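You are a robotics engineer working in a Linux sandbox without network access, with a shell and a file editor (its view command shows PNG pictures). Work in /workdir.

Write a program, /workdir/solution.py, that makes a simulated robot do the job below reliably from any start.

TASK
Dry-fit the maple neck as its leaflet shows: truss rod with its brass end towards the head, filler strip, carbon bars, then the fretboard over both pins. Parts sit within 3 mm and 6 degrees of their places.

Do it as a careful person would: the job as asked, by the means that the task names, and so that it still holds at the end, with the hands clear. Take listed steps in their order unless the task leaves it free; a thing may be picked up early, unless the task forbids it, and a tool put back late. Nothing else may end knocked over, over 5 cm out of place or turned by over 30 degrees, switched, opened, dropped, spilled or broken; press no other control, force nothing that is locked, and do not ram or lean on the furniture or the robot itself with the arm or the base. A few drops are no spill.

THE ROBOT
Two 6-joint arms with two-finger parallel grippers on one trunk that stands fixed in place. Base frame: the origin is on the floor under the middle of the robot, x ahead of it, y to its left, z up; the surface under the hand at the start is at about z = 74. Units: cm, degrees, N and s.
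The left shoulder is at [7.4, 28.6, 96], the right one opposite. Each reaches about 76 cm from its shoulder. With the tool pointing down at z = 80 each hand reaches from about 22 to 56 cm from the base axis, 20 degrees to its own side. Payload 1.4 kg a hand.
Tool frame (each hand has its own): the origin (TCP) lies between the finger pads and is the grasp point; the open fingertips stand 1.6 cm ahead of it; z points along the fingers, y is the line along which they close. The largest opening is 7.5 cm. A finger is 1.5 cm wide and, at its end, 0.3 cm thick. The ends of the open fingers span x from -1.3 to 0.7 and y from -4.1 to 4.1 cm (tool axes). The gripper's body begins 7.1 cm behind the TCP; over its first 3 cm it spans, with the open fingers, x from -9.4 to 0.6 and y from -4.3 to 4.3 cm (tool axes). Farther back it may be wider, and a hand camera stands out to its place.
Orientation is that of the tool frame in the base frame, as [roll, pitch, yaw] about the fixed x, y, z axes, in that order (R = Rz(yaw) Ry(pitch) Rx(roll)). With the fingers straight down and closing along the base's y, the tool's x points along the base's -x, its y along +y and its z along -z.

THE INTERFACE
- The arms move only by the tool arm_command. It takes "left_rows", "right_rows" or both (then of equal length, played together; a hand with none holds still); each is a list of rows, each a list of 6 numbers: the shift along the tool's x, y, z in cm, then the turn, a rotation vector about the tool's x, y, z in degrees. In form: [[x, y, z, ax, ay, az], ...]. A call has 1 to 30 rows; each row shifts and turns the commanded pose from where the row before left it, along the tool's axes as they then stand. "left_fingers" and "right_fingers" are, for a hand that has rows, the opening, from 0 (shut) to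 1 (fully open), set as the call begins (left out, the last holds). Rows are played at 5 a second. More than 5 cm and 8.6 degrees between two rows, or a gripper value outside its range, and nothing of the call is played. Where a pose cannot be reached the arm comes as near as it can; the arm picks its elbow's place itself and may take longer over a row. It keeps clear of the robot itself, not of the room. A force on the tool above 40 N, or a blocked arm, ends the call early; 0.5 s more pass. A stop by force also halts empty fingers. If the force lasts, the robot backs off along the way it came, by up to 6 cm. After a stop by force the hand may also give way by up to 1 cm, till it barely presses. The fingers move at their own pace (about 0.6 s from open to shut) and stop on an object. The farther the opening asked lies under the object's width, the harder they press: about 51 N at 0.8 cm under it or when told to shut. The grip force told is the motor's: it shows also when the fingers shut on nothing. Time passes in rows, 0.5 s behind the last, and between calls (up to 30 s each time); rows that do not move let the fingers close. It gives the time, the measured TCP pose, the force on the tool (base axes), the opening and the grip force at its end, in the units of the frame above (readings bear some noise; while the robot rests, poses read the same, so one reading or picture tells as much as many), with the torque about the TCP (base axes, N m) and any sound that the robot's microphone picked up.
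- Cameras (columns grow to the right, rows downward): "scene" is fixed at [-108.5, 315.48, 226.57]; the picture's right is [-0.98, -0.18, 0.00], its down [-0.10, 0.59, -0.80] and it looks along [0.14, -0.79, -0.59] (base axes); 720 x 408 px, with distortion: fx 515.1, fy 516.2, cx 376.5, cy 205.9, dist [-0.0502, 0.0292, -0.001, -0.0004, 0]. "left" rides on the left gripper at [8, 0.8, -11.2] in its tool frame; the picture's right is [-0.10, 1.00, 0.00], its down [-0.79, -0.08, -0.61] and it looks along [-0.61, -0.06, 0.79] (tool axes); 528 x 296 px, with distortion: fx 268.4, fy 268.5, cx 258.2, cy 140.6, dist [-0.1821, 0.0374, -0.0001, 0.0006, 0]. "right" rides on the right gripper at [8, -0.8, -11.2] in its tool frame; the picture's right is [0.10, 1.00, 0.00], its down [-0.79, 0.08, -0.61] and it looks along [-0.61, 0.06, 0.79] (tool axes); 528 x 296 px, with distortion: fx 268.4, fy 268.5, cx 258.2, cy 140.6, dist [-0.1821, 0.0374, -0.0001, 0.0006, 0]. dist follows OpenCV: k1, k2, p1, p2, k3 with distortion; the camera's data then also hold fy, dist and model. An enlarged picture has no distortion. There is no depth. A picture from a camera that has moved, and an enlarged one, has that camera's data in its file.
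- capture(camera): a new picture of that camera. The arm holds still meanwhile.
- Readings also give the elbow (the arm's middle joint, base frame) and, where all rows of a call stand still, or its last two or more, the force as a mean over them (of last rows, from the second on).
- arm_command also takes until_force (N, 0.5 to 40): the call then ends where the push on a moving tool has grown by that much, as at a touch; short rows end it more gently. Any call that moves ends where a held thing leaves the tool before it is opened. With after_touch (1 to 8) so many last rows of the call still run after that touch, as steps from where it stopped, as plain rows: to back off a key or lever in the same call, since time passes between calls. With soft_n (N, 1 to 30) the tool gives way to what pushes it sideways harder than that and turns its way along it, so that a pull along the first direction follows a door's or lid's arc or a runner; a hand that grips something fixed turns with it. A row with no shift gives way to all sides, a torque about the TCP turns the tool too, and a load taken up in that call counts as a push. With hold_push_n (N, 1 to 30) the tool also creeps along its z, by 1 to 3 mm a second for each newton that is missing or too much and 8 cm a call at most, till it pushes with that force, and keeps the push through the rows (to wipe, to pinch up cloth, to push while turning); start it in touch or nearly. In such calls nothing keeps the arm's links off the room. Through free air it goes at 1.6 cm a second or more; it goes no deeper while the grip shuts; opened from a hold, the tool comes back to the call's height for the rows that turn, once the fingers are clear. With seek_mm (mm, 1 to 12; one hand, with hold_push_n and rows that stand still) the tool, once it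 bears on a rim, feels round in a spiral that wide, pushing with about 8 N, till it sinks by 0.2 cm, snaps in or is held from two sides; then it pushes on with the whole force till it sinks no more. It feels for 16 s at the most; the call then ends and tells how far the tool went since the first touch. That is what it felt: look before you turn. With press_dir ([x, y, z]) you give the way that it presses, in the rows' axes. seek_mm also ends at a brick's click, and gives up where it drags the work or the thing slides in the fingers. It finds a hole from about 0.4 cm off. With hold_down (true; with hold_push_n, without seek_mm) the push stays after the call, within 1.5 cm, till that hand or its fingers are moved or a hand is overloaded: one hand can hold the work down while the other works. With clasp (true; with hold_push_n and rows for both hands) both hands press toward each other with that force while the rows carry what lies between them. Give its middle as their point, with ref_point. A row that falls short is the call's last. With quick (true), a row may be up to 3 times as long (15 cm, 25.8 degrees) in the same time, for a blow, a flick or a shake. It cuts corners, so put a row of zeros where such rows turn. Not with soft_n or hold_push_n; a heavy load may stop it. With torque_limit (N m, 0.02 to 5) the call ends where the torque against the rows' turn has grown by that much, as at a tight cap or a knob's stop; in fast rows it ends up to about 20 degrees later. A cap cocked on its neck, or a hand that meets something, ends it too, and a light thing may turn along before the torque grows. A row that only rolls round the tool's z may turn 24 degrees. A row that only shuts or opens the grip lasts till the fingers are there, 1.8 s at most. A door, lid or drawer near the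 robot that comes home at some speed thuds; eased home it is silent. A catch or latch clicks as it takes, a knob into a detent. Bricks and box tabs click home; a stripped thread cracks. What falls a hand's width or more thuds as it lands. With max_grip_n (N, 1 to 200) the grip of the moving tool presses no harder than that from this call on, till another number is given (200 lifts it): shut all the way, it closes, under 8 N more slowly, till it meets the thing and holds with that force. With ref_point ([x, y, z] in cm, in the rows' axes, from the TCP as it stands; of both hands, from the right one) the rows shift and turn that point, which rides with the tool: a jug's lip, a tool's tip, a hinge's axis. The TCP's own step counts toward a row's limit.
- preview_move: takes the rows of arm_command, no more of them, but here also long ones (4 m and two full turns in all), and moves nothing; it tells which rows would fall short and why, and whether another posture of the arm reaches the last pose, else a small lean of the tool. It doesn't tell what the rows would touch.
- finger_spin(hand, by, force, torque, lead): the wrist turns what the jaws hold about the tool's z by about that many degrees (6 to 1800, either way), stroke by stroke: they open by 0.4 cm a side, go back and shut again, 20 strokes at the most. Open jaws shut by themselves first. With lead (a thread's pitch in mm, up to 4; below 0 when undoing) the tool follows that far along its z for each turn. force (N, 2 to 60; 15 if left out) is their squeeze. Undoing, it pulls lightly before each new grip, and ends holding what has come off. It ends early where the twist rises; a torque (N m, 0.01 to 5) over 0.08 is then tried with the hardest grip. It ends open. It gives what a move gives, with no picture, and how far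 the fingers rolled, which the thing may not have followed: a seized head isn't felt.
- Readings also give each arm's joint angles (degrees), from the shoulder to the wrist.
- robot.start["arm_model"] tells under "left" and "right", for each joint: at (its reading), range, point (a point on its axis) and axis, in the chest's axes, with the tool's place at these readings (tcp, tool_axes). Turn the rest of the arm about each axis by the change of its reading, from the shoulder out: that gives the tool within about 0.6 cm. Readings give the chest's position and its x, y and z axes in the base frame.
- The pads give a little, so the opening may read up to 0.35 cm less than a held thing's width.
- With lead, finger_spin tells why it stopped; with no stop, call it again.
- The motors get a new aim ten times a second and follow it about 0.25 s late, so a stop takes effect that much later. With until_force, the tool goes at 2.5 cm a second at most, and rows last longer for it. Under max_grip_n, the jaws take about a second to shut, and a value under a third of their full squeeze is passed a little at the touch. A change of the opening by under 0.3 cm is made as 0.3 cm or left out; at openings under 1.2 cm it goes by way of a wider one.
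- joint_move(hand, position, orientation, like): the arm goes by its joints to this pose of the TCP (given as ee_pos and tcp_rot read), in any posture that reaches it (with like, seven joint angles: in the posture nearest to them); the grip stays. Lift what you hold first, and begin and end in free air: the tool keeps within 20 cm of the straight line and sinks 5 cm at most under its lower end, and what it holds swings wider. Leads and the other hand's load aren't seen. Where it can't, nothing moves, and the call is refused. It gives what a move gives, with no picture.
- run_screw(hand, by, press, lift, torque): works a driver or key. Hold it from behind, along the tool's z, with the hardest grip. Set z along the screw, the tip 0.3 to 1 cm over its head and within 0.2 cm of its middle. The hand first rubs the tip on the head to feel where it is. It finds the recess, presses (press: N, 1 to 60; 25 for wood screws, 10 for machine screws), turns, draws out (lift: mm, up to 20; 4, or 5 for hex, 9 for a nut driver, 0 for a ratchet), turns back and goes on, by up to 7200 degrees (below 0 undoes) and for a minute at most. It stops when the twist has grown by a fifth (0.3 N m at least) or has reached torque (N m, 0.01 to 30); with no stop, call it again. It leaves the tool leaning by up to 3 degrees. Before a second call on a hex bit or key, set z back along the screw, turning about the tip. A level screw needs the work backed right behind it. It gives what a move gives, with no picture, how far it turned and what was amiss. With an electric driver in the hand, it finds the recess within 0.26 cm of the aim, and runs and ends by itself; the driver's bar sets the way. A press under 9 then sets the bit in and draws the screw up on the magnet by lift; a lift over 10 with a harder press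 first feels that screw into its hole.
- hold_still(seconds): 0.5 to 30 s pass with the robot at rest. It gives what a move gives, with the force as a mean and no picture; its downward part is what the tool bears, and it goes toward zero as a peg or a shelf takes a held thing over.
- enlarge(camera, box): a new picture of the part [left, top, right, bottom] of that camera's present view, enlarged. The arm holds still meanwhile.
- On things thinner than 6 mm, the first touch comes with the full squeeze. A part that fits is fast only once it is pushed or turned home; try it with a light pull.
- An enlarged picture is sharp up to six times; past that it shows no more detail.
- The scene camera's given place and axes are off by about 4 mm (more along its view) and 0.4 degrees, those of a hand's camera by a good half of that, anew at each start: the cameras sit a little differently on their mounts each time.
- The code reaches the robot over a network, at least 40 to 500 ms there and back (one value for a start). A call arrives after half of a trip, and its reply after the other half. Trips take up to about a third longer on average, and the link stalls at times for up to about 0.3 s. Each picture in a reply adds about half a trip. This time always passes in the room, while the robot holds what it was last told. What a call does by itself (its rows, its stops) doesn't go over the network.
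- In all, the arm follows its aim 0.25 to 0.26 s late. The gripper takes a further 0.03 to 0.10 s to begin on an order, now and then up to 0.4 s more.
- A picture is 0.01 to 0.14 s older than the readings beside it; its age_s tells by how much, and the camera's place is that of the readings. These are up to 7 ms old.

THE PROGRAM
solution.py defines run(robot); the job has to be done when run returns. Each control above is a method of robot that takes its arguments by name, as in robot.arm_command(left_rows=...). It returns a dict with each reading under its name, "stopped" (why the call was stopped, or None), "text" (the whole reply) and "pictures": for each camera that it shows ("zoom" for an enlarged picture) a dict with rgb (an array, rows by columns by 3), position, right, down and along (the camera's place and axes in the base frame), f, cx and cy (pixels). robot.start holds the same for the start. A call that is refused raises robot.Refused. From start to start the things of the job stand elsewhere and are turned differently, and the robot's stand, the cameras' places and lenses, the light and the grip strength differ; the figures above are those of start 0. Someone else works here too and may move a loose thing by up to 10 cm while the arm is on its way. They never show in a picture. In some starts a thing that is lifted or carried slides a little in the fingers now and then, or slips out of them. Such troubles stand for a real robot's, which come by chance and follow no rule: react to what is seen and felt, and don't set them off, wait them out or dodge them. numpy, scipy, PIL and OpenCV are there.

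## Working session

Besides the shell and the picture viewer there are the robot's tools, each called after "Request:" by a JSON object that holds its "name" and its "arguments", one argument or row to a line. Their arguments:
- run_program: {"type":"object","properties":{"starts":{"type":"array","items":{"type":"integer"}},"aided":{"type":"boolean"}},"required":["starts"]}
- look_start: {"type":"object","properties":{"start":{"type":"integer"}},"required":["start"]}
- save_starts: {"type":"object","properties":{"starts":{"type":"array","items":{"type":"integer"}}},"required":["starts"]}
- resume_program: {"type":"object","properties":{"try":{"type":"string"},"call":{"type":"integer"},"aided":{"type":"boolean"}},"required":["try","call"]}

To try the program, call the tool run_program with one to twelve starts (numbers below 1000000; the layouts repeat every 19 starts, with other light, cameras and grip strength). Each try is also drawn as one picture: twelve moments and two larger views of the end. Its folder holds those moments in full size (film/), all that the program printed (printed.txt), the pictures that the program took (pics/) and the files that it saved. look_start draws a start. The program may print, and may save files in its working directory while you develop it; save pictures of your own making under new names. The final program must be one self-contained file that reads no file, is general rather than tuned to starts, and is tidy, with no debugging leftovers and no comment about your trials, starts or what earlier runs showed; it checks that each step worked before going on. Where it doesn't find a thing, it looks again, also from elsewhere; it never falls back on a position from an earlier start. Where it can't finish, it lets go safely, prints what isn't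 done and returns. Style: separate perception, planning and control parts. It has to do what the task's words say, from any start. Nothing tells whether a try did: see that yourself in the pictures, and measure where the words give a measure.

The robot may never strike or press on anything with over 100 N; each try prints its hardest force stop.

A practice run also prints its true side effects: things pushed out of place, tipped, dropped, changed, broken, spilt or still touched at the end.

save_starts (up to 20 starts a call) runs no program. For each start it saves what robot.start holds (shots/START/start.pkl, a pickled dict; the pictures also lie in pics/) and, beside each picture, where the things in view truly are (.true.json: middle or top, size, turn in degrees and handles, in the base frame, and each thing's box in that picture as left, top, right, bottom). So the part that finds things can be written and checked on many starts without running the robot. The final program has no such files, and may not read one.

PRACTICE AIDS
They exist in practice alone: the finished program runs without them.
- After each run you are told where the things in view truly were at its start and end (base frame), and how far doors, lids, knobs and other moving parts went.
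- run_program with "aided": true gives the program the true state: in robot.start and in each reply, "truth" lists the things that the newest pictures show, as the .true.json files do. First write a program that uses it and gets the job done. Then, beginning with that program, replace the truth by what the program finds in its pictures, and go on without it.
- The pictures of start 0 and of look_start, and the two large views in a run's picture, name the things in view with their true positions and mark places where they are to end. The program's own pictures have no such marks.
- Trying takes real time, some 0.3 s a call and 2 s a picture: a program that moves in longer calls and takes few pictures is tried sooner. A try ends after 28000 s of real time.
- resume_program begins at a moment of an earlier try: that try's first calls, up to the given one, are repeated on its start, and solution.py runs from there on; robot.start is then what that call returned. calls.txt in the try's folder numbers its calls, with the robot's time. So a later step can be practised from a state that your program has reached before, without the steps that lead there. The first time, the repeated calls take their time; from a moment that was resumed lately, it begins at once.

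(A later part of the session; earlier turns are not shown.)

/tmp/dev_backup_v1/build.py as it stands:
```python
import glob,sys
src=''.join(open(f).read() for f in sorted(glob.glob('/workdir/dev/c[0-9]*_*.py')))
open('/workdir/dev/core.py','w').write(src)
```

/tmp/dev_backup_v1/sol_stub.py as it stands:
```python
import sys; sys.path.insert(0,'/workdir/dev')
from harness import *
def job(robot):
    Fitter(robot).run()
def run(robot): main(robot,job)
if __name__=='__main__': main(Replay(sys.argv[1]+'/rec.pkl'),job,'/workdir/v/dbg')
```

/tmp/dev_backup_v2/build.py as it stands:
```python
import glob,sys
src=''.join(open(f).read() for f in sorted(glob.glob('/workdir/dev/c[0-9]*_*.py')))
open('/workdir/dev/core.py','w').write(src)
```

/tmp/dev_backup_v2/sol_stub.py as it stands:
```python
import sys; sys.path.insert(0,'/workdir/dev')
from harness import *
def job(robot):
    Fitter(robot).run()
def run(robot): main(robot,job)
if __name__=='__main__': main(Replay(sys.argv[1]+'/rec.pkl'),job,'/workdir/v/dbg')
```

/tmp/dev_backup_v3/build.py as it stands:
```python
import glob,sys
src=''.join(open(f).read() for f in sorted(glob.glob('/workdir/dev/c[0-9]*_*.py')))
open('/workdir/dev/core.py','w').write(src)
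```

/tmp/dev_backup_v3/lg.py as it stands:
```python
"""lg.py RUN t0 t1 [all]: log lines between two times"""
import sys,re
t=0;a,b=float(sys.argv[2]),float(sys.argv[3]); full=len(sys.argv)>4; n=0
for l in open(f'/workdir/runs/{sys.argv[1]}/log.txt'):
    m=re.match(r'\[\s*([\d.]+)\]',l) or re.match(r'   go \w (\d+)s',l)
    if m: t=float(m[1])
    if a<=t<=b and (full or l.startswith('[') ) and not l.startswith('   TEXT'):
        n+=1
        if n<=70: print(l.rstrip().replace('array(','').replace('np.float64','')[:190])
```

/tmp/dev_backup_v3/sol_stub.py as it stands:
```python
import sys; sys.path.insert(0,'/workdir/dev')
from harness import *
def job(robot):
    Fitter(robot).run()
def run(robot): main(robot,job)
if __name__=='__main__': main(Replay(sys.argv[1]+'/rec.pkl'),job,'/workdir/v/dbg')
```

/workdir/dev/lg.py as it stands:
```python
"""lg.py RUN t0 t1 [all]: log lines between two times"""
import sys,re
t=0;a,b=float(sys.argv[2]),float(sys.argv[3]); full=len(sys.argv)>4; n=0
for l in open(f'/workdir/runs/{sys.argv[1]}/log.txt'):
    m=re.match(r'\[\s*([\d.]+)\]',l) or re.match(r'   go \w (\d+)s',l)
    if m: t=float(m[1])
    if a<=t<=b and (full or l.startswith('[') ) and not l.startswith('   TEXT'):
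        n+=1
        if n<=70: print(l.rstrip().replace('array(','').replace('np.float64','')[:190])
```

```bash
cd /workdir; cat dev/c9_job.py
```

```text
# ======================================================================================
# The job: one hand works on a part while the other hand's camera watches one of its ends
# ======================================================================================

class Handling:
    def __init__(self, scout, part, hand):
        self.scout, self.belief, self.planner, self.driver = scout, scout.belief, scout.planner, scout.driver
        self.neck, self.part, self.hand, self.watcher = scout.neck, part, hand, other(hand)
        self.end = 1  # the sign of the part's x at the watched end

    def face(self, pose):
        """Chooses the end that the watcher can reach best when the part has this pose."""
        shoulder = self.belief.arms[self.watcher].chain.points[0]
        self.end = int(np.sign(apply(inverse(pose), shoulder + 20 * X_AXIS)[0]))

    def post(self, hand, pose, end, others):
        """Brings this hand's camera to where it sees one end of the part aslant."""
        targets = apply(pose, end * (self.part.length / 2 - np.array([[1], [-2], [-5], [6], [11]])) * X_AXIS)
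        bearings = heading(pose) + (end < 0) * np.pi + rad([70, -70])
        elevation = 50 if self.part.kind == "board" else 40
        return self.driver.travel_to_any(hand, self.planner.viewpoints(hand, targets, bearings, others, 23, elevation))

    def watch(self, hand, end, span):
        """An enlarged picture of one end of the part."""
        return self.scout.look(hand, [self.part], apply(self.belief.pose(self.part), self.part.end_patch(end, span)))[0]

    def peek(self):
        """An enlarged picture of the part at the fingers, from the working hand."""
        tool = inverse(self.belief.pose(self.part)) @ self.belief.tool(self.hand)
        points = [(tool[0, 3] + np.sign(tool[0, 0]) * x, y, 0) for x in (0, 2, 4, 5.5) for y in (-3.6, 3.6)]
        return self.scout.look(self.hand, [self.part], apply(self.belief.pose(self.part), points))[0]

    def look_closely(self):
        """Measures the part with both cameras, first widely, then closely; tells whether it was there."""
        verdicts = [self.scout.look(hand, [self.part])[0] for hand in (self.watcher, self.hand)]
        verdicts.append(self.watch(self.watcher, self.end, 8))
        say('see', verdicts)
        return any(verdicts) and verdicts[-1] not in (ABSENT, ENDLESS)

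    def check_hold(self):
        if not self.belief.in_fingers(self.hand, self.part):
            raise Trouble(f"the {self.part.name} is not in the fingers")

    def lose(self):
        self.belief.forget(self.part)
        raise Trouble(f"the {self.part.name} is no longer where it was")


class Reaching(Handling):
    """Brings the fingers to a pose in the frame of a part that lies at rest."""

    def arrive(self, goal, opening):
        belief, part, way = self.belief, self.part, np.array([self.over(goal, 6), self.over(goal, 0)])
        self.driver.travel(self.hand, way[0], opening)
        self.face(belief.pose(part))
        self.post(self.watcher, belief.pose(part), self.end, way)
        belief.loosen(part, (0.3, 0.1, 0.02, 0.3, 0.03, 0.3))
        if not self.look_closely():
            self.lose()

    def miss(self, goal):
        """How far the fingertips are from their goal, in the part's axes."""
        tool = inverse(self.belief.pose(self.part)) @ self.belief.tool(self.hand)
        return apply(tool, TIP_Z * Z_AXIS) - apply(goal, TIP_Z * Z_AXIS)

    def over(self, goal, height):
        return self.planner.over(self.hand, self.belief.pose(self.part) @ goal, height)

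    def reach_down(self, goal, opening, within, roll=0.0):
        """Stops short till the fingers are sure to pass the part, which has this roll as seen from where they come.

        The joints stick, so each try ends a little elsewhere; the later ones are judged more mildly.
        Fingers that come to stand on something go up again, and close in as far as the part allows.
        """
        part, height = self.part, 1.5
        for mildness in np.linspace(0.85, 2.1, 9):
            self.driver.approach(self.hand, self.over(goal, height), opening)
            if not self.peek():
                self.lose()
            miss = rotation(roll * X_AXIS) @ self.miss(goal)
            say('grasp miss', miss)
            if (np.abs(miss) < mildness * np.array(within)).all():
                return
            held_up = height == 0 and miss[2] > 0.3
            height = 1.5 if held_up or abs(miss[1]) > 2 * mildness * within[1] else 0
            if held_up and part is not self.neck:
                opening = min(opening, max(opening - 0.7, part.width + SPARES[-1]))
        raise Cramped(f"the fingers did not get to the {part.name}")

    def sweep(self, shifts):
        """Moves the fingers through these shifts from where they are, in the base's axes."""
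        path = self.planner.posture(self.hand, pose_of(np.eye(3), shifts) @ self.belief.tool(self.hand))
        self.driver.step_by(self.hand, path - self.belief.joints(self.hand))

    def push(self, shift):
        """Moves the fingers straight on by so much in the part's axes."""
        self.sweep(np.outer([0.5, 1], self.belief.pose(self.part)[:3, :3] @ shift))


class Drag(Reaching):
    """Presses the shut fingertips on a strip and drags it aside, away from what it lies against."""

    def run(self, touch, aside):
        self.arrive(touch, 0)
        self.reach_down(touch, 0, (1, 0.12, 0.2))
        self.sweep(np.outer([0, 1, 2], aside) - 0.9 * Z_AXIS)
        say('dragged', self.miss(touch))
        self.driver.lift(self.hand, 6)


class Swing(Reaching):
    """Pulls one side of the board nearer with the shut fingers."""

    def run(self, point, hook, swung):
        belief, part, hand, far = self.belief, self.part, self.hand, np.sign(point[1])
        self.arrive(hook, 0)
        self.reach_down(hook, 0, (0.8, 0.3, 0.25))
        for gap in (HOOK_GAP + far * self.miss(hook)[1], 0.1, 0.1):
            pull = far * (point[1] - apply(inverse(belief.pose(part)) @ swung, (*point, 0))[1])
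            if pull < 0.3:
                break
            self.push(-far * (pull + gap) * Y_AXIS)
            belief.put(part, swung, (0.5, 0.5, 0.03, 0.5, 0.05, 2))
            if not self.look_closely():
                self.lose()
            say('swung', pull, (inverse(swung) @ belief.pose(part))[:3, 3], np.degrees(turn_of(inverse(swung) @ belief.pose(part))))
        self.driver.lift(hand, 5)


class Nudge(Reaching):
    """Shifts a strip that lies too far along its channel. The fingers go by the neck, as the strip hardly shows."""

    def __init__(self, scout, strip):
        super().__init__(scout, scout.neck, HANDS[0])
        self.strip = strip

    def lose(self):
        raise Trouble("the neck does not show")

    def come_down(self, place, asides, opening, within):
        self.hand, goal = self.planner.choose_touch(self.strip.seat * (1, 1, 0) + place, asides)
        if self.hand is None:
            raise Trouble(f"the {self.strip.name} is out of reach")
        self.watcher = other(self.hand)
        self.arrive(goal, FULL_GAP)
        self.reach_down(goal, opening, within)
        return goal

    def draw(self, end):
        """Pinches an end that rests on the wood beyond the channel, and draws it back till it can drop in."""
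        opening = self.strip.width + SPARES[0]
        goal = self.come_down((end * (self.strip.length / 2 - 4.5), 0, 0), [0], opening, (0.5, 0.25, 0.1))
        self.driver.fingers(self.hand, 0)
        say('pinched', self.belief.arms[self.hand].gap, self.miss(goal))
        self.push(-1.5 * end * X_AXIS)
        say('drawn', self.belief.arms[self.hand].gap, self.miss(goal))
        self.driver.relax(self.hand)
        self.driver.fingers(self.hand, opening)
        self.driver.lift(self.hand, 6)

    def poke(self, slide):
        """One open finger dips into the pocket at the head, and pushes the filler toward the heel."""
        aside = FULL_GAP / 2 + 0.17
        goal = self.come_down((self.strip.length / 2 + slide + 1.3, 0, -0.36), (-aside, aside), FULL_GAP, (0.3, 0.14, 0.1))
        for gap in (0.4 + self.miss(goal)[0], *[0] * 6):
            say('poke %.2f' % slide, self.miss(goal))
            self.push(-self.miss(goal) * (0, 1, 1) - (gap + 0.8 * slide) * X_AXIS)
            self.peek()
            self.watch(self.watcher, self.end, 8)
            slide = self.scout.slide_in_channel(self.watcher, self.strip, self.end)
            if not slide > 0.12:
                break
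        say('poke %.2f' % slide, self.miss(goal))
        self.push(0.5 * X_AXIS + 0.2 * Z_AXIS)
        self.driver.lift(self.hand, 6)


class Pick(Reaching):
    def run(self, grip, righting):
        """Picks the part up. Tells False, and leaves it, if it turns out to lie the other way round."""
        belief, driver, part, hand = self.belief, self.driver, self.part, self.hand
        self.arrive(righting @ grip, FULL_GAP)
        if part.kind == "rod" and self.scout.shows_brass(self.watcher, part, self.end) == (self.end < 0):
            belief.reframe(part, turned_about(SLEEVE_X * X_AXIS, rotation(np.pi * Z_AXIS)))
            belief.loosen(part, (0.3, 0, 0, 0, 0, 0))
            return False
        leaning = abs(roll_of(righting))
        goal = righting @ raised(grip, -min(0.5 * leaning, 0.2))  # the pads have to get under a leaning strip's corner
        spare = self.planner.tightness(part, belief.pose(part) @ goal[None])[1][0]
        within = (0.5, 0.3 if part.kind == "board" else 0.2 - 0.1 * leaning, 0.15 * part.size[2])
        self.reach_down(goal, part.width + spare + leaning, np.minimum(within, (1, spare / 7, 1)), roll_of(belief.pose(part)))
        driver.fingers(hand, 0)
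        belief.reframe(part, righting)
        belief.loosen(part, (0, 0, 0.3 * leaning, 0, 0, 0))
        self.check_grip()
        self.take_hold()
        part.source = belief.tool(hand)
        self.peek()
        driver.lift_part(part, 6)
        self.check_hold()
        belief.loosen(part, (0.1, 0.02, 0.05, 0.5, 1.0, 0.3))
        self.peek()
        self.look_closely()
        say(part.name, 'in hand', belief.arms[hand].gap, (inverse(belief.local(part)) @ inverse(grip))[:3, 3], np.degrees(turn_of(belief.local(part) @ grip)))
        return True

    def check_grip(self):
        part, thickness = self.part, self.belief.thickness(self.hand)
        say('thickness %.2f' % thickness)
        self.belief.feel(self.hand, part)
        if thickness > 0.3 and abs(thickness - part.width) > (0.87 if part.kind == "board" else 0.1):
            raise Cramped(f"the {part.name} is caught by its corners, or another part with it")
        self.check_hold()

    def take_hold(self):
        """The part now rides with the hand; a strip is squared up between the pads."""
        belief, part = self.belief, self.part
        belief.loosen(part, (0.08, 0.3, 0.06, 4, 0.3, 2))
        belief.hand_over(part, self.hand)
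        if part.kind != "board":
            closing = belief.local(part)[1]  # the tool's y in the part's axes, and the part's offset along it
            rates = np.zeros((3, len(belief.state)))
            rates[:, part.slot] = np.eye(6)[[1, 3, 5]]
            surprise = np.sign(closing[1]) * np.array([-closing[3], closing[2], -closing[0]])
            belief.learn(rates, surprise, (0.03, rad(0.4), rad(0.3)))


class Passing(Pick):
    """The other hand takes a held part over in the air. It comes at the part's true top, so the part ends upright."""

    def __init__(self, scout, part, change):
        super().__init__(scout, part, other(part.holder))
        self.change = change  # from the part's frame to its upright one

    def over(self, goal, height, around=0.0):
        upright = self.belief.pose(self.part) @ self.change @ frame(turn=around * X_AXIS)
        return self.planner.posture(self.hand, upright @ raised(inverse(self.change) @ goal, height))

    def lose(self):
        raise Trouble(f"the {self.part.name} does not show in the fingers")

    def run(self, hold, grip):
        belief, driver, part, hand = self.belief, self.driver, self.part, self.hand
        goal = self.change @ grip
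        driver.travel(self.watcher, hold)
        belief.shake(self.watcher, 0, 3)
        for around in rad([-40, 40]):  # views from aside tell how far off it is
            if driver.travel_to_any(hand, [self.over(goal, PASS_GAP + 1, around)]):
                self.size_up()
        driver.travel(hand, self.over(goal, PASS_GAP), FULL_GAP)
        self.size_up()
        outward = {self.watcher: belief.pose(part)[:3, 2], hand: (belief.pose(part) @ self.change)[:3, 2]}
        try:
            self.reach_down(goal, part.size[1] + SPARES[0], (0.5, 0.2, 0.1), -roll_of(self.change))
            driver.fingers(hand, 0)
            say('pass gap', belief.arms[hand].gap)
            if abs(belief.thickness(hand) / part.size[1] - 1) > 0.25:
                raise Trouble(f"the {hand} hand did not get hold of the {part.name}")
            belief.reframe(part, self.change)
            part.set_overturned(False)
            self.take_hold()
            part.source = None
        finally:
            free = other(part.holder)
            driver.fingers(free, FULL_GAP)
            driver.follow(free, [self.planner.posture(free, frame(PASS_GAP * outward[free]) @ belief.tool(free))], 4)
        self.check_hold()
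        belief.loosen(part, (0.1, 0.02, 0.1, 2, 1.5, 0.3))
        self.peek()

    def size_up(self):
        if not self.belief.in_fingers(self.watcher, self.part):
            self.lose()
        self.scout.look(self.hand, [self.part])
        self.peek()


class Placing(Handling):
    """Sets a held part down on the neck aslant, one end first. It is steered by that end and by its middle.

    A strip's middle is where the fingers hold it.
    """

    # How closely the leading end (x, y, z) and the middle (y, z) have to follow a step.
    ENTERING = (0.3, 0.06, 0.2, 0.1, 0.8)
    POISED = (0.06, 0.08, 0.2, 0.08, 0.3)
    SINKING = (0.1, 0.1, 0.15, 0.1, 0.1)
    ZIGZAG = np.array([1, -1, 1, -1, 1, -1, 0.5, 0])

    def __init__(self, scout, part):
        super().__init__(scout, part, part.holder)
        self.face(self.belief.pose(self.neck))
        self.lead = self.end if part.kind in ("bar", "board") else -1  # the middle channel has a wall at the heel only
        ends = (PINS if part.kind == "board" else part.axis(2))[::-self.lead]
        middle = ends.mean(axis=0) if part.kind == "board" else apply(inverse(self.belief.local(part)), TIP_Z * Z_AXIS) * X_AXIS
        self.marks = np.array([ends[0], middle, ends[1]]) - part.height * Z_AXIS

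    def standing(self):
        """For the underside's leading end, middle and other end: the offset from its place, and the height over the neck."""
        pose = inverse(self.belief.pose(self.neck)) @ self.belief.pose(self.part)
        return apply(pose, self.marks) - (self.marks + self.part.seat) * (1, 1, 0)

    def off(self, where):
< truncated lines 306-378 >
...elf.hand, self.belief.arms[self.hand].gap + 0.9 + 0.2 * self.part.width)
        self.driver.lift(self.hand, 6)
        self.driver.fingers(self.hand, FULL_GAP)

    def lay_down(self):
        """Lays the part back where this hand took it up, or else on the neck."""
        on_neck = self.slanted((0, 0.7, 0.3, 0.7, 0.3)) @ inverse(self.belief.local(self.part))
        for tool in [on_neck] if self.part.source is None else [self.part.source, on_neck]:
            with contextlib.suppress(Trouble):
                self.driver.travel(self.hand, self.planner.over(self.hand, tool, 5))
                self.driver.approach(self.hand, self.planner.over(self.hand, tool, 0.1))
                break
        self.let_go()


class StripPlacing(Placing):
    def run(self):
        where = np.array([-0.45 * self.lead, 0, 0.65, 0, 1.0])
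        self.carry(where)
        for width in (0.2, 0.3, 0.4):
            self.hover(where)
            if self.enter(where, width) and self.butt() and self.sink():
                return self.let_go()
            tell('retry', self.part.kind)
            self.withdraw()
        raise Trouble(f"the {self.part.name} did not go into its channel")

    def enter(self, where, width):
        """Dips the leading end into the channel, short of the channel's end. Swaying, it finds the gap."""
        self.settle(where - (0, 0, 0.3, 0, 0), self.ENTERING, (0.45, 0.12, 0.4, 0.15, 1))
        self.steer(self.off(where - (0, 0, 1.15, 0, 0.3)), self.ENTERING, np.outer(self.ZIGZAG, (0, width, 0, 0, 0)))
        return self.standing()[0, 2] < -0.25

    def butt(self):
        """The rod and the bars fill their channels, so they are pushed against the wall at their leading end."""
        if self.part.kind == "filler":
            return True
        where = (0.35 * self.lead, 0, -0.65, 0, self.tips_below() + 0.8)
        for _ in range(4):
            self.steer(self.off(where) * (1, 0, 1, 1, 1), self.POISED)
            along, _, end = self.standing()[0]
            if end > -0.1 or self.lead * along > 0:
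                break
        return end < -0.1

    def sink(self):
        """Lowers the strip till the fingertips stand on the neck. Its leading end stays down and guides the rest in.

        The wrist levels the strip even if the shoulder sticks, so no step is longer than that end is deep.
        """
        filler = self.part.kind == "filler"
        for leeway in np.linspace(0.11, 0.19, 9):
            deepest = self.tips_below()
            (along, _, end), (_, _, middle), (_, _, far) = self.standing()
            if end > -0.03:
                break
            down, astray = middle < min(deepest + 0.2, -0.04), filler and abs(along) > leeway
            if down and not astray and far < (0.15 if filler else -0.1):
                return True
            end_goal = np.clip(1.5 * deepest, -0.6, -0.22) if down and not astray else -0.6
            # Friction holds a strip back while the fingertips stand on the neck, so they come up to shift it.
            shift = self.off((0, 0, end_goal, 0, deepest + (0.4 if astray else -0.15)))
            shift[:2] = shift[0] if filler else 0.12 * self.lead, 0
            shift[4] = max(shift[4], min(end + 0.15, -0.15))
            self.steer(shift, self.SINKING)
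        return False

    def inspect(self):
        """Whether the strip lies in its channel, which of its ends stand out, and how far it has slid toward the head."""
        scout, part, pose = self.scout, self.part, self.belief.pose(self.neck) @ frame(self.part.seat)
        self.belief.put(part, pose, (0.1, 0.03, 0.03, 1, 0.1, 0.1))
        if part.kind == "rod" and not scout.shows_from_above(self.hand, part):
            return False, [], 0
        seen, proud, slides = [], [], []
        for hand, end in ((self.watcher, self.end), (self.hand, -self.end)):
            self.post(hand, pose, end, self.belief.joints(other(hand)))
            scout.look(hand)
            self.watch(hand, end, 6)
            seen.append(scout.shows_in_channel(hand, part))
            proud += [] if scout.lies_flush(hand, part) else [end]
            slides += [scout.slide_in_channel(hand, part, end)] if part.kind == "filler" else []
        there = part.kind == "rod" or (any(seen) and False not in seen)
        tell(part.kind, self.hand[0], 'there', there, 'proud', proud, np.array(slides))
        return there, proud, 0 if np.isnan(slides).all() else np.nanmean(slides)

    def check(self):
        """Whether the strip that has left the fingers lies in its place, or can be nudged there."""
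        self.part.fitted = True
        there, proud, slide = self.inspect()
        for leeway in (0.18, 0.18, 0.22):
            if there and len(proud) == 1:
                Nudge(self.scout, self.part).draw(proud[0])
            elif there and not proud and slide > leeway:
                Nudge(self.scout, self.part).poke(slide)
            else:
                break
            there, proud, slide = self.inspect()
        if not there or proud or slide > 0.3:
            self.belief.forget(self.part)
        return self.part.fitted


class BoardPlacing(Placing):
    ON_PIN = PIN_HEIGHT - 0.25   # an end that has got lower than this has its pin in its hole
    OFF_PIN = PIN_HEIGHT - 0.16  # and has it there till it is higher than this

    def run(self):
        if self.tips_below() > 0.15:
            return self.set_down()
        above = np.array([0, 0, PIN_HEIGHT + 0.55, 0, PIN_HEIGHT + 0.8])
        self.carry(above)
        self.driver.approach(self.hand, self.posture_for(above, 1.2))  # the arm learns how far the load draws it down
        for short, width in ((0.25, 0.15), (0.12, 0.25), (0.35, 0.25), (0.18, 0.35)):
            where = above - (short * self.lead, 0, 0, 0, 0)
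            self.hover(where)
            if self.first_pin(where, width) and self.second_pin():
                return self.let_go()
            tell('retry board')
            self.withdraw()
        raise Trouble("the fretboard did not go over its pins")

    def first_pin(self, where, width):
        """Lowers the leading end on its pin, short of the hole. Pressed down it slides on, and swaying it finds the hole."""
        self.settle(where - (0, 0, 0.3, 0, 0), (0.07, 0.05, 0.2, 0.1, 0.6), (0.12, 0.1, 0.25, 0.2, 1))
        sways = np.outer(np.r_[self.ZIGZAG[:4], self.ZIGZAG], (0, width, 0, 0, 0))
        shift = self.off(where - (0, 0, where[2] + 0.1, 0, 0.3))
        for _ in range(3):
            self.steer(shift, (0.08, 0.06, 0.15, 0.15, 0.6), sways)
            if self.standing()[0, 2] < self.ON_PIN:
                return True
            shift = self.off(where * (0, 0, 0, 0, 0.8)) * (1, 1, 0, 1, 1) - (0, 0, 0.15, 0, 0)
        return False

    def second_pin(self):
        """Swings the board about the first pin while its other end comes down."""
        for width in (0.12, 0.2, 0.25):
            self.settle((0, 0, 0.1, 0, 0.7), self.POISED, (1, 1, 1, 0.06, 0.5))
            if self.standing()[0, 2] > self.OFF_PIN:
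                break
            self.steer(self.off((0, 0, -0.1, 0, -0.15)) * (0, 0, 1, 1, 1), self.SINKING, np.outer(self.ZIGZAG, (0, 0, 0, width, 0)))
            if (self.standing()[::2, 2] < (self.OFF_PIN, self.ON_PIN)).all():
                return True
        return False

    def set_down(self):
        """Lays the board on the neck beside its place, on one pin and overhanging, to be gripped anew."""
        y = -0.5 * self.planner.outward()
        x = 2.2 * np.sign(PINS[np.argmax(y * PINS[:, 1]), 0])
        self.carry((x, y, 1.6, y, 1.6))
        self.hover((x, y, 1.6, y, 1.6))
        for _ in range(3):
            self.steer(self.off((x, y, 0.1, y, 0.1)), self.SINKING)
            if self.standing()[1, 2] < PIN_HEIGHT:
                break
        self.let_go()

    def check(self):
        """Whether the board that has left the fingers lies on the neck with both pins in its holes."""
        if self.part.anchor is None:
            return False
        self.belief.loosen(self.part, (0.1, 0.1, 0.2, 2, 0.5, 0.3))
        seen = self.look_closely()
        if self.post(self.hand, self.belief.pose(self.part), -self.end, self.belief.joints(self.watcher)):
            self.scout.look(self.hand, [self.part])
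            self.watch(self.hand, -self.end, 8)
        tell('left', seen, self.standing().ravel())
        return seen and np.abs(self.standing()).max() < 0.25


class Fitter:
    ATTEMPTS = 14

    def __init__(self, robot):
        self.neck = Body("neck", "neck", [neck_shape()], (NECK_LENGTH, 5.35, NECK_HEIGHT))
        rod, filler, bar = np.array([(43.3, 0.62, 0.95), (40.6, 0.6, 0.6), (37.0, 0.5, 0.95)])
        bar_shapes = [strip_shape(*bar), strip_shape(*bar[[0, 2, 1]])]
        self.parts = [
            Body("truss rod", "rod", [rod_shape(*rod), rod_shape(*rod[[0, 2, 1]])], rod, (1.2, 0, -0.65), 0.4),
            Body("filler strip", "filler", [strip_shape(*filler)], filler, (-0.08, 0, -0.05), 0.23),
            Body("first carbon bar", "bar", bar_shapes, bar, (0, SIDE_CHANNEL_Y, -0.05), 0.38),
            Body("second carbon bar", "bar", bar_shapes, bar, (0, -SIDE_CHANNEL_Y, -0.05), 0.38),
            Body("fretboard", "board", [board_shape(True), board_shape(False)], (NECK_LENGTH, 5.25, 0.6), (0, 0, 0.6), 0.52, -0.95)]
        self.belief = Belief(robot.start, [self.neck, *self.parts])
        self.planner = Planner(self.belief, self.neck)
        self.driver = Driver(robot, self.belief, self.planner)
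        self.scout = Scout(self.belief, self.planner, self.driver, self.neck)
        self.swung = False
        self.cramped = False  # the last try found no room beside a part that had fallen
        self.drag_sides = itertools.cycle((-1, 1))

    def fetch(self, part):
        if part.anchor is None:
            self.scout.find(part)
        if part.kind == "board":
            self.swing(part)
        elif self.cramped:
            self.drag(part)
        for _ in range(2):
            pose = self.belief.pose(part)
            righting = self.planner.righting(part, pose)
            _, hand, grip = self.planner.choose_grip(part, pose @ righting)
            if hand is None:
                raise Cramped(f"the {part.name} is out of reach")
            say(part.name, hand, self.belief.pose(part)[:3, 3], 'grip', grip[:3, 3], np.degrees(turn_of(grip @ inverse(frame(turn=pointing_down(np.pi * (grip[0, 0] > 0)))))))
            self.planner.failed[hand].append(self.planner.posture(hand, pose @ righting @ grip))
            if Pick(self.scout, part, hand).run(grip, righting):
                return
        raise Trouble(f"it does not show which way the {part.name} points")

    def ready(self, part):
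        """Gets the part upright into a hand that can set it on its seat."""
        if part.holder is None:
            self.fetch(part)
        for _ in range(2):
            if part.overturned or not (part.kind == "board" or self.planner.reaches_seat(part)):
                tell('PASS', part.name, part.holder, part.overturned)
                plan = self.planner.choose_pass(part)
                if plan is None:
                    Placing(self.scout, part).lay_down()
                    raise Trouble(f"the {part.name} cannot be passed to the other hand")
                hold, change, grip = plan
                Passing(self.scout, part, change).run(hold, grip)
        self.planner.failed = {hand: [] for hand in HANDS}

    def swing(self, board):
        """Draws the board nearer, once, if it lies far away."""
        point, swung = (None, None) if self.swung else self.planner.choose_swing(board)
        hand, hook = self.planner.choose_hook(board, point) if point else (None, None)
        if hand:
            say('swing', hand, self.belief.pose(board)[:3, 3], (inverse(self.belief.pose(self.neck)) @ self.belief.pose(board))[:3, 3], swung[:3, 3])
            Swing(self.scout, board, hand).run(point, hook, swung)
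            self.swung = True

    def drag(self, strip):
        """Drags a strip away from the jig. On the rest it has met another strip, so the two sides take turns."""
        neck = self.belief.pose(self.neck)
        y = (inverse(neck) @ self.belief.pose(strip))[1, 3]
        aside = np.sign(y) * (1 if abs(y) < JIG_HALF_WIDTH + 2 else next(self.drag_sides)) * neck[:3, 1]
        hand, touch = self.planner.choose_drag(strip, aside)
        self.cramped = False
        if hand:
            tell('DRAG', hand, round(y, 2), touch[:3, 3], np.degrees(roll_of(touch)).round())
            Drag(self.scout, strip, hand).run(touch, aside)
            self.belief.forget(strip)
            self.stand_back()
            self.scout.find(strip)

    def recover(self, part):
        """After a trouble the hands get clear of the things. A part that is not in the fingers has to be found anew."""
        if part.holder:
            self.belief.feel(part.holder, part)
        if not (part.holder and self.belief.in_fingers(part.holder, part)):
            self.belief.forget(part)
        for hand in HANDS:
            if self.belief.tool(hand)[2, 3] < TABLE_Z + NECK_HEIGHT + 5:
                with contextlib.suppress(Trouble):
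                    if part.holder == hand:
                        self.driver.lift_part(part, 4)
                    else:
                        self.driver.fingers(hand, self.belief.arms[hand].gap + 1.2)
                        self.driver.lift(hand, 6)
        if part.anchor is None:
            self.stand_back()

    def stand_back(self):
        for hand in sorted(HANDS, key=lambda hand: -self.belief.tool(hand)[2, 3]):
            with contextlib.suppress(Trouble):
                self.driver.make_way(hand, self.belief.joints(other(hand)))

    def fit(self, part):
        placing, reason, self.cramped = None, "it did not stay in its place", False
        for _ in range(self.ATTEMPTS):
            try:
                if placing is None or part.overturned:
                    self.ready(part)
                    placing = (BoardPlacing if part.kind == "board" else StripPlacing)(self.scout, part)
                if part.holder:
                    placing.run()
                if placing.check():
                    return
                placing = None
            except Trouble as trouble:
                tell('TROUBLE', trouble)
                reason, self.cramped = trouble, isinstance(trouble, Cramped) and part.disturbed and placing is None
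                self.recover(part)
        if part.holder:
            Placing(self.scout, part).lay_down()
        raise Trouble(reason)

    def run(self):
        remaining = list(self.parts)
        try:
            self.scout.find_neck()
            while remaining:
                self.fit(remaining[0])
                remaining.pop(0)
        except Trouble as trouble:
            print(f"Not fitted: {', '.join(part.name for part in remaining)} ({trouble}).")
        self.stand_back()


def run(robot):
    Fitter(robot).run()
```

```bash
cd /workdir; python3 dev/build.py; cp dev/sol_stub.py solution.py; rm -rf /tmp/dev_backup_v4; mkdir /tmp/dev_backup_v4; cp dev/*.py /tmp/dev_backup_v4/
```

```text
(no output)
```

Request:
{"name": "run_program", "arguments": {
  "starts": [228,229,230,231,232,233,234,235,236,237],
  "aided": true
}}

```text
start 228: the program ran to its end; ended at 416 s after 314 calls; force stops 0; side effects: none; picture: runs/058_start228/film.png
truly, at the start (base frame, cm): truss rod middle [30.7, -10.5, 75.7], turned -96.0 degrees; mahogany filler strip middle [24.7, -9.8, 75.5], turned -96.0 degrees; carbon bar middle [27.7, -10.3, 75.7], turned -96.0 degrees; carbon bar middle [33.6, -11.7, 75.7], turned -96.0 degrees; slotted fretboard middle [56.1, 0.8, 75.5], turned -87.0 degrees; strip rest middle [29.2, -10.0, 74.7], turned -96.0 degrees; tuner bushing middle [26.5, 35.5, 75.6], turned -5.0 degrees; fretboard rest middle [56.1, 0.8, 74.6], turned -87.0 degrees; tuner bushing middle [26.5, 38.7, 75.6], turned -22.0 degrees; tuner bushing middle [26.5, 41.9, 75.6], turned -39.0 degrees; bushing block middle [26.5, 43.5, 74.8], turned -90.0 degrees; slotted bone nut middle [31.8, 43.5, 74.5], turned -86.0 degrees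; neck leaflet middle [72.6, -6.2, 87.3], turned -90.0 degrees; tuner bushing middle [26.5, 45.1, 75.6], turned -56.0 degrees
truly, at the end (base frame, cm): slotted fretboard middle [44.0, -0.1, 77.7], turned -90.0 degrees; bushing block middle [26.5, 43.5, 74.8], turned -90.0 degrees; strip rest middle [29.3, -10.0, 74.7], turned -96.0 degrees; fretboard rest middle [56.0, 0.7, 74.6], turned -87.0 degrees
[ 79.7] rod r there True proud [] []
[164.9] filler r there True proud [] [-0.08 -0.08]
[244.6] bar l there True proud [] []
[317.2] bar r there True proud [] []
[409.8] left True [ 0.06 -0.    0.08  0.06 -0.02  0.06  0.06 -0.04  0.04]
real 594 sim 415.4 at 13:18:50

start 229: the program ran to its end; ended at 445 s after 302 calls; force stops 0; side effects: none; picture: runs/058_start229/film.png
truly, at the start (base frame, cm): truss rod middle [31.2, -19.8, 75.7], turned -137.0 degrees; mahogany filler strip middle [27.1, -15.4, 75.5], turned -137.0 degrees; carbon bar middle [29.1, -17.7, 75.7], turned -137.0 degrees; carbon bar middle [32.6, -22.6, 75.7], turned -137.0 degrees; slotted fretboard middle [44.4, -41.7, 75.5], turned -135.0 degrees; strip rest middle [30.4, -18.5, 74.7], turned -137.0 degrees; fretboard rest middle [44.4, -41.7, 74.6], turned -135.0 degrees; tuner bushing middle [50.9, 6.4, 75.6], turned -50.0 degrees; tuner bushing middle [53.2, 8.6, 75.6], turned -67.0 degrees; tuner bushing middle [55.4, 10.9, 75.6], turned -84.0 degrees; neck leaflet middle [57.5, -50.6, 87.3], turned -134.0 degrees; bushing block middle [56.6, 12.0, 74.8], turned -135.0 degrees; tuner bushing middle [57.7, 13.2, 75.6], turned -101.0 degrees; slotted bone nut middle [60.3, 8.3, 74.5], turned -131.0 degrees; tuner bushing middle [60.0, 15.4, 75.6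], turned -118.0 degrees
truly, at the end (base frame, cm): slotted fretboard middle [38.1, -31.2, 77.7], turned -135.0 degrees; strip rest middle [30.4, -18.5, 74.7], turned -137.0 degrees; fretboard rest middle [44.5, -41.7, 74.6], turned -135.0 degrees; tuner bushing middle [50.9, 6.4, 75.6], turned -50.0 degrees; tuner bushing middle [53.2, 8.6, 75.6], turned -67.0 degrees; neck leaflet middle [57.5, -50.6, 87.3], turned -134.0 degrees; tuner bushing middle [55.4, 10.9, 75.6], turned -84.0 degrees; tuner bushing middle [57.7, 13.2, 75.6], turned -101.0 degrees; bushing block middle [56.6, 12.0, 74.8], turned -135.0 degrees; tuner bushing middle [60.0, 15.4, 75.6], turned -118.0 degrees; tuner bushing middle [62.2, 17.7, 75.6], turned -135.0 degrees; slotted bone nut middle [60.3, 8.3, 74.5], turned -131.0 degrees
[ 94.4] rod r there True proud [] []
[189.2] filler r there True proud [] [-0.04 -0.04]
[265.0] bar r there True proud [] []
[349.3] bar r there True proud [] []
[435.3] left True [0.06 0.   0.07 0.07 0.01 0.05 0.07 0.02 0.04]
real 628 sim 444.7 at 13:18:52

start 230: the program ran to its end; ended at 372 s after 330 calls; force stops 0; side effects: none; picture: runs/058_start230/film.png
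truly, at the start (base frame, cm): truss rod middle [35.5, -12.4, 75.7], turned -91.0 degrees; mahogany filler strip middle [29.5, -12.2, 75.5], turned -91.0 degrees; carbon bar middle [32.5, -12.4, 75.7], turned -91.0 degrees; carbon bar middle [38.5, -13.2, 75.7], turned -91.0 degrees; slotted fretboard middle [59.7, -13.9, 75.5], turned -92.0 degrees; strip rest middle [34.0, -12.0, 74.7], turned -91.0 degrees; tuner bushing middle [31.5, 25.5, 75.6], turned -5.0 degrees; tuner bushing middle [31.5, 28.7, 75.6], turned -22.0 degrees; tuner bushing middle [31.5, 31.9, 75.6], turned -39.0 degrees; bushing block middle [31.5, 33.5, 74.8], turned -90.0 degrees; tuner bushing middle [31.5, 35.1, 75.6], turned -56.0 degrees; slotted bone nut middle [36.8, 33.5, 74.5], turned -86.0 degrees; fretboard rest middle [59.7, -13.9, 74.6], turned -92.0 degrees; tuner bushing middle [31.5, 38.3, 75.6], turned -73.0 degrees
truly, at the end (base frame, cm): slotted fretboard middle [49.0, -10.0, 77.7], turned -90.0 degrees; bushing block middle [31.5, 33.5, 74.8], turned -90.0 degrees; strip rest middle [33.6, -12.0, 74.7], turned -91.0 degrees; fretboard rest middle [59.6, -13.9, 74.6], turned -92.0 degrees
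[ 68.8] rod r there True proud [] []
[137.3] filler r there True proud [] [-0.02 -0.02]
[208.3] bar r there True proud [] []
[273.2] bar r there True proud [] []
[365.6] left True [-0.04 -0.01  0.11 -0.04  0.02  0.07 -0.04  0.05  0.02]
real 577 sim 371.6 at 13:18:00

start 231: the program ran to its end; ended at 425 s after 354 calls; force stops 0; side effects: none; picture: runs/058_start231/film.png
truly, at the start (base frame, cm): truss rod middle [34.9, -8.9, 75.7], turned -95.0 degrees; mahogany filler strip middle [29.0, -8.3, 75.5], turned -95.0 degrees; carbon bar middle [32.0, -8.7, 75.7], turned -95.0 degrees; carbon bar middle [37.8, -10.1, 75.7], turned -95.0 degrees; slotted fretboard middle [59.4, -8.1, 75.5], turned -90.0 degrees; strip rest middle [33.5, -8.4, 74.7], turned -95.0 degrees; tuner bushing middle [31.5, 30.5, 75.6], turned -5.0 degrees; tuner bushing middle [31.5, 33.7, 75.6], turned -22.0 degrees; fretboard rest middle [59.4, -8.1, 74.6], turned -90.0 degrees; tuner bushing middle [31.5, 36.9, 75.6], turned -39.0 degrees; bushing block middle [31.5, 38.5, 74.8], turned -90.0 degrees; tuner bushing middle [31.5, 40.1, 75.6], turned -56.0 degrees; slotted bone nut middle [36.8, 38.5, 74.5], turned -86.0 degrees; tuner bushing middle [31.5, 43.3, 75.6], turned -73.0 degrees
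truly, at the end (base frame, cm): slotted fretboard middle [49.0, -5.0, 77.7], turned -90.0 degrees; bushing block middle [31.5, 38.5, 74.8], turned -90.0 degrees; strip rest middle [33.3, -8.4, 74.7], turned -95.0 degrees; gold tuner middle [33.7, 64.8, 76.0], turned -78.0 degrees; fretboard rest middle [59.3, -8.1, 74.6], turned -90.0 degrees
[ 83.4] rod r there True proud [] []
[138.2] retry filler
[172.9] filler r there True proud [] [0.04 0.04]
[251.7] bar r there True proud [] []
[319.1] bar r there True proud [] []
[418.4] left True [-0.03  0.01  0.13 -0.03 -0.01  0.09 -0.03 -0.04  0.05]
real 637 sim 424.8 at 13:19:34

start 232: the program ran to its end; ended at 415 s after 335 calls; force stops 0; side effects: none; picture: runs/058_start232/film.png
truly, at the start (base frame, cm): truss rod middle [39.5, -3.1, 75.7], turned -40.0 degrees; mahogany filler strip middle [35.6, -7.7, 75.5], turned -40.0 degrees; carbon bar middle [37.6, -5.5, 75.7], turned -40.0 degrees; carbon bar middle [42.0, -1.4, 75.7], turned -40.0 degrees; slotted fretboard middle [46.4, 25.8, 75.5], turned -48.0 degrees; strip rest middle [38.2, -4.1, 74.7], turned -40.0 degrees; fretboard rest middle [46.4, 25.8, 74.6], turned -48.0 degrees; neck leaflet middle [61.3, 33.3, 87.3], turned -44.0 degrees
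truly, at the end (base frame, cm): slotted fretboard middle [38.2, 17.0, 77.7], turned -45.0 degrees; fretboard rest middle [46.9, 26.2, 74.6], turned -51.0 degrees; strip rest middle [38.2, -4.1, 74.7], turned -40.0 degrees; neck leaflet middle [61.3, 33.3, 87.3], turned -44.0 degrees; bushing block middle [-4.9, 35.4, 74.8], turned -45.0 degrees
[ 75.6] rod l there True proud [] []
[145.9] filler l there True proud [] [0.08  nan]
[209.1] bar l there True proud [] []
[268.1] bar l there True proud [] []
[303.1] TROUBLE the left arm did not finish a move: stopped in row 5 (left hand): the held thing left the tool; the commanded pose is now the measured one
[406.4] left True [0.01 0.06 0.06 0.01 0.05 0.07 0.01 0.03 0.09]
real 632 sim 415.5 at 13:18:57

start 233: the program ran to its end; ended at 463 s after 374 calls; force stops 0; side effects: none; picture: runs/058_start233/film.png
truly, at the start (base frame, cm): truss rod middle [40.7, -17.2, 75.7], turned -83.0 degrees; mahogany filler strip middle [34.7, -17.9, 75.5], turned -83.0 degrees; carbon bar middle [37.7, -17.6, 75.7], turned -83.0 degrees; carbon bar middle [43.8, -17.6, 75.7], turned -83.0 degrees; slotted fretboard middle [65.0, -15.0, 75.5], turned -91.0 degrees; strip rest middle [39.2, -17.0, 74.7], turned -83.0 degrees; tuner bushing middle [36.5, 25.5, 75.6], turned -5.0 degrees; tuner bushing middle [36.5, 28.7, 75.6], turned -22.0 degrees; tuner bushing middle [36.5, 31.9, 75.6], turned -39.0 degrees; bushing block middle [36.5, 33.5, 74.8], turned -90.0 degrees; tuner bushing middle [36.5, 35.1, 75.6], turned -56.0 degrees; fretboard rest middle [65.0, -15.0, 74.6], turned -91.0 degrees; slotted bone nut middle [41.8, 33.5, 74.5], turned -86.0 degrees
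truly, at the end (base frame, cm): slotted fretboard middle [54.1, -10.0, 77.7], turned -90.0 degrees; tuner bushing middle [36.5, 25.5, 75.6], turned -5.0 degrees; bushing block middle [36.5, 33.5, 74.8], turned -90.0 degrees; strip rest middle [38.7, -17.0, 74.7], turned -84.0 degrees; slotted bone nut middle [41.8, 33.5, 74.5], turned -86.0 degrees
[ 78.2] rod r there True proud [] []
[158.6] filler r there True proud [] [0.16 0.16]
[220.5] bar r there True proud [] []
[290.0] bar r there True proud [] []
[381.4] left True [ 2.28 -0.46  0.08  2.27 -0.58  0.37  2.26 -0.71  0.66]
[455.8] left True [0.01 0.02 0.1  0.01 0.06 0.07 0.01 0.09 0.03]
real 665 sim 462.5 at 13:20:00

start 234: the program ran to its end; ended at 326 s after 281 calls; force stops 0; side effects: none; picture: runs/058_start234/film.png
truly, at the start (base frame, cm): truss rod middle [41.4, 0.8, 75.7], turned -40.0 degrees; mahogany filler strip middle [37.6, -3.8, 75.5], turned -40.0 degrees; carbon bar middle [39.6, -1.5, 75.7], turned -40.0 degrees; carbon bar middle [44.0, 2.6, 75.7], turned -40.0 degrees; slotted fretboard middle [53.3, 23.5, 75.5], turned -45.0 degrees; strip rest middle [40.2, -0.1, 74.7], turned -40.0 degrees; fretboard rest middle [53.3, 23.5, 74.6], turned -45.0 degrees; bushing block middle [2.1, 35.4, 74.8], turned -45.0 degrees; neck leaflet middle [61.7, 38.8, 87.3], turned -46.0 degrees
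truly, at the end (base frame, cm): slotted fretboard middle [45.2, 16.9, 77.7], turned -45.0 degrees; bushing block middle [2.1, 35.4, 74.8], turned -45.0 degrees; fretboard rest middle [53.3, 23.5, 74.6], turned -45.0 degrees; strip rest middle [40.2, -0.1, 74.7], turned -40.0 degrees; neck leaflet middle [61.7, 38.8, 87.3], turned -46.0 degrees; gold tuner middle [-7.0, 47.4, 76.0], turned -45.0 degrees
[ 71.9] rod l there True proud [] []
[136.4] filler l there True proud [] [0.04 0.04]
[195.0] bar l there True proud [] []
[254.0] bar l there True proud [] []
[319.9] left True [ 0.02 -0.06  0.07  0.02 -0.06  0.07  0.02 -0.06  0.07]
real 490 sim 326.3 at 13:17:02

start 235: the program ran to its end; ended at 370 s after 303 calls; force stops 0; side effects: none; picture: runs/058_start235/film.png
truly, at the start (base frame, cm): truss rod middle [40.5, 3.9, 75.7], turned -51.0 degrees; mahogany filler strip middle [35.9, 0.1, 75.5], turned -51.0 degrees; carbon bar middle [38.3, 2.0, 75.7], turned -51.0 degrees; carbon bar middle [43.4, 5.2, 75.7], turned -51.0 degrees; slotted fretboard middle [56.4, 21.9, 75.5], turned -45.0 degrees; strip rest middle [39.2, 3.2, 74.7], turned -51.0 degrees; fretboard rest middle [56.4, 21.9, 74.6], turned -45.0 degrees; neck leaflet middle [63.7, 39.3, 87.3], turned -44.0 degrees; bushing block middle [2.1, 35.4, 74.8], turned -45.0 degrees
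truly, at the end (base frame, cm): slotted fretboard middle [45.2, 17.0, 77.7], turned -45.0 degrees; bushing block middle [2.1, 35.4, 74.8], turned -45.0 degrees; strip rest middle [39.1, 3.2, 74.7], turned -51.0 degrees; fretboard rest middle [56.3, 21.9, 74.6], turned -45.0 degrees; neck leaflet middle [63.7, 39.3, 87.3], turned -44.0 degrees
[ 74.7] rod l there True proud [] []
[148.3] filler l there True proud [] [ 0.   -0.02]
[218.6] bar l there True proud [] []
[277.6] bar l there True proud [] []
[362.8] left True [-0.02  0.06  0.05 -0.02  0.01  0.07 -0.03 -0.04  0.09]
real 541 sim 369.6 at 13:18:23

start 236: the program ran to its end; ended at 745 s after 550 calls; force stops 0; side effects: none; picture: runs/058_start236/film.png
truly, at the start (base frame, cm): truss rod middle [41.7, -13.0, 75.7], turned -93.0 degrees; mahogany filler strip middle [35.7, -12.6, 75.5], turned -93.0 degrees; carbon bar middle [38.7, -12.9, 75.7], turned -93.0 degrees; carbon bar middle [44.7, -14.0, 75.7], turned -93.0 degrees; slotted fretboard middle [65.1, -10.8, 75.5], turned -88.0 degrees; strip rest middle [40.2, -12.5, 74.7], turned -93.0 degrees; tuner bushing middle [36.5, 35.5, 75.6], turned -5.0 degrees; fretboard rest middle [65.1, -10.8, 74.6], turned -88.0 degrees; tuner bushing middle [36.5, 38.7, 75.6], turned -22.0 degrees; tuner bushing middle [36.5, 41.9, 75.6], turned -39.0 degrees
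truly, at the end (base frame, cm): slotted fretboard middle [54.1, 0.0, 77.7], turned -90.0 degrees; bushing block middle [36.5, 43.5, 74.8], turned -90.0 degrees; strip rest middle [39.7, -12.5, 74.7], turned -93.0 degrees; gold tuner middle [38.6, 64.4, 76.0], turned -95.0 degrees
[ 76.1] retry rod
[ 96.2] retry rod
[113.9] retry rod
[116.9] TROUBLE the truss rod did not go into its channel
[164.3] rod r there True proud [] []
[229.2] retry filler
[253.3] retry filler
[293.1] filler r there True proud [] [0.08 0.08]
[343.2] retry bar
[384.9] bar r there True proud [] []
[433.5] retry bar
[447.6] retry bar
[464.2] retry bar
[467.2] TROUBLE the second carbon bar did not go into its channel
[484.1] retry bar
[524.9] bar r there True proud [] []
[635.3] left True [ 2.32 -0.56  0.09  2.31 -0.65  0.38  2.3  -0.75  0.68]
[698.9] retry board
[738.0] left True [0.04 0.05 0.06 0.04 0.04 0.07 0.04 0.04 0.08]
real 1033 sim 744.8 at 13:26:37

start 237: the program ran to its end; ended at 418 s after 382 calls; force stops 0; side effects: none; picture: runs/058_start237/film.png
truly, at the start (base frame, cm): truss rod middle [40.9, 3.7, 75.7], turned -87.0 degrees; mahogany filler strip middle [34.9, 3.4, 75.5], turned -87.0 degrees; carbon bar middle [37.9, 3.5, 75.7], turned -87.0 degrees; carbon bar middle [44.0, 3.0, 75.7], turned -87.0 degrees; slotted fretboard middle [64.7, 0.7, 75.5], turned -91.0 degrees; strip rest middle [39.4, 3.9, 74.7], turned -87.0 degrees; tuner bushing middle [36.5, 35.5, 75.6], turned -5.0 degrees; tuner bushing middle [36.5, 38.7, 75.6], turned -22.0 degrees; tuner bushing middle [36.5, 41.9, 75.6], turned -39.0 degrees; fretboard rest middle [64.7, 0.7, 74.6], turned -91.0 degrees; bushing block middle [36.5, 43.5, 74.8], turned -90.0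 degrees; tuner bushing middle [36.5, 45.1, 75.6], turned -56.0 degrees
truly, at the end (base frame, cm): slotted fretboard middle [54.0, 0.0, 77.7], turned -90.0 degrees; bushing block middle [36.5, 43.5, 74.8], turned -90.0 degrees; strip rest middle [39.1, 4.0, 74.7], turned -88.0 degrees
[ 79.3] rod l there True proud [] []
[146.7] filler l there True proud [] [-0.1 -0.1]
[206.7] bar l there True proud [] []
[264.3] bar l there True proud [] []
[353.8] left True [ 2.31 -0.98  0.67  2.32 -0.88  0.38  2.33 -0.78  0.08]
[411.9] left True [-0.02  0.05  0.06 -0.02  0.04  0.07 -0.02  0.03  0.07]
real 661 sim 417.8 at 13:19:24
```

```bash
cd /workdir; python3 dev/lg.py 058_start236 45 165 | cut -c1-200 | head -120
```

```text
[ 48.2] see [3, 2, 3]
[ 52.3] hover sW [ 0.67 -0.21 -0.08  0.66 -0.23  0.53  0.65 -0.25  1.15]
[ 56.0] hover sW [ 0.42 -0.24  0.08  0.41 -0.25  0.59  0.41 -0.27  1.12]
[ 59.6] hover sW [ 0.36  0.14  0.44  0.35  0.07  0.94  0.34 -0.01  1.45]
[ 62.0] enter/settle sW [ 0.49 -0.52 -0.    0.48 -0.36  0.63  0.47 -0.19  1.27]
[ 64.5] enter/settle sW [ 0.7  -0.15 -0.03  0.7  -0.18  0.4   0.69 -0.21  0.83]
[ 66.9] enter/settle sW [ 0.61 -0.07  0.24  0.61 -0.17  0.49  0.61 -0.26  0.74]
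[ 69.4] enter/settle sW [ 0.43 -0.08  0.54  0.43  0.04  0.59  0.43  0.16  0.64]
[ 76.1] enter sW [ 0.46 -0.51 -0.11  0.45 -0.34  0.29  0.45 -0.17  0.71]
[ 76.1] retry rod
[ 78.8] withdraw sW [ 0.47 -1.05  1.55  0.47 -0.72  1.99  0.46 -0.39  2.44]
[ 82.4] hover sW [ 0.48 -0.    0.24  0.48 -0.04  0.64  0.47 -0.08  1.03]
[ 86.0] hover sW [ 0.41 -0.13  0.28  0.4  -0.13  0.75  0.4  -0.13  1.22]
[ 88.5] enter/settle sW [ 0.57 -0.11  0.18  0.57 -0.05  0.65  0.56 -0.    1.13]
[ 96.2] enter sW [ 0.45 -0.1  -0.14  0.44 -0.03  0.34  0.44  0.04  0.82]
[ 96.2] retry rod
[ 99.2] withdraw sW [ 0.27 -0.53  1.85  0.27 -0.33  2.33  0.26 -0.13  2.82]
[102.7] hover sW [0.29 0.01 0.78 0.29 0.06 1.06 0.29 0.1  1.34]
[105.1] enter/settle sW [ 0.56 -0.02  0.2   0.55 -0.1   0.84  0.54 -0.19  1.49]
[113.9] enter sW [ 0.35 -0.47 -0.15  0.34 -0.31  0.39  0.33 -0.14  0.93]
[113.9] retry rod
[116.9] withdraw sW [ 0.33 -0.81  1.62  0.32 -0.59  2.2   0.31 -0.36  2.78]
[116.9] TROUBLE the truss rod did not go into its channel
[123.2] see [3, 2, 3]
[127.3] hover sW [0.32 0.32 0.92 0.32 0.19 1.21 0.32 0.04 1.5 ]
[129.9] enter/settle sW [ 0.53 -0.46 -0.01  0.52 -0.34  0.68  0.51 -0.22  1.38]
[132.5] enter/settle sW [ 0.66 -0.06  0.29  0.66 -0.07  0.77  0.65 -0.08  1.25]
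[138.9] enter sW [ 0.63  0.01 -0.67  0.61  0.03  0.31  0.59  0.05  1.29]
[141.5] butt sW [-0.11  0.05 -0.75 -0.14 -0.    0.19 -0.16 -0.05  1.15]
[144.3] sink sW [ 0.06  0.01 -0.67  0.06  0.01 -0.38  0.05  0.   -0.08]
[146.7] sink sW [-0.04  0.17 -0.06 -0.04  0.09 -0.34 -0.04  0.01 -0.61]
[155.1]    colour r [-0.23  0.83]
[157.3]    colour l [-0.07  0.22]
[157.3] far wall rod 0.2 -1.47
[157.3] rims [(1.0), (1.0)]
[164.3]    colour r [-0.05  0.16]
[164.3] far wall rod 0.18 -1.0
[164.3] rims [(1.0), (1.0)]
[164.3] rod r there True proud [] []
```

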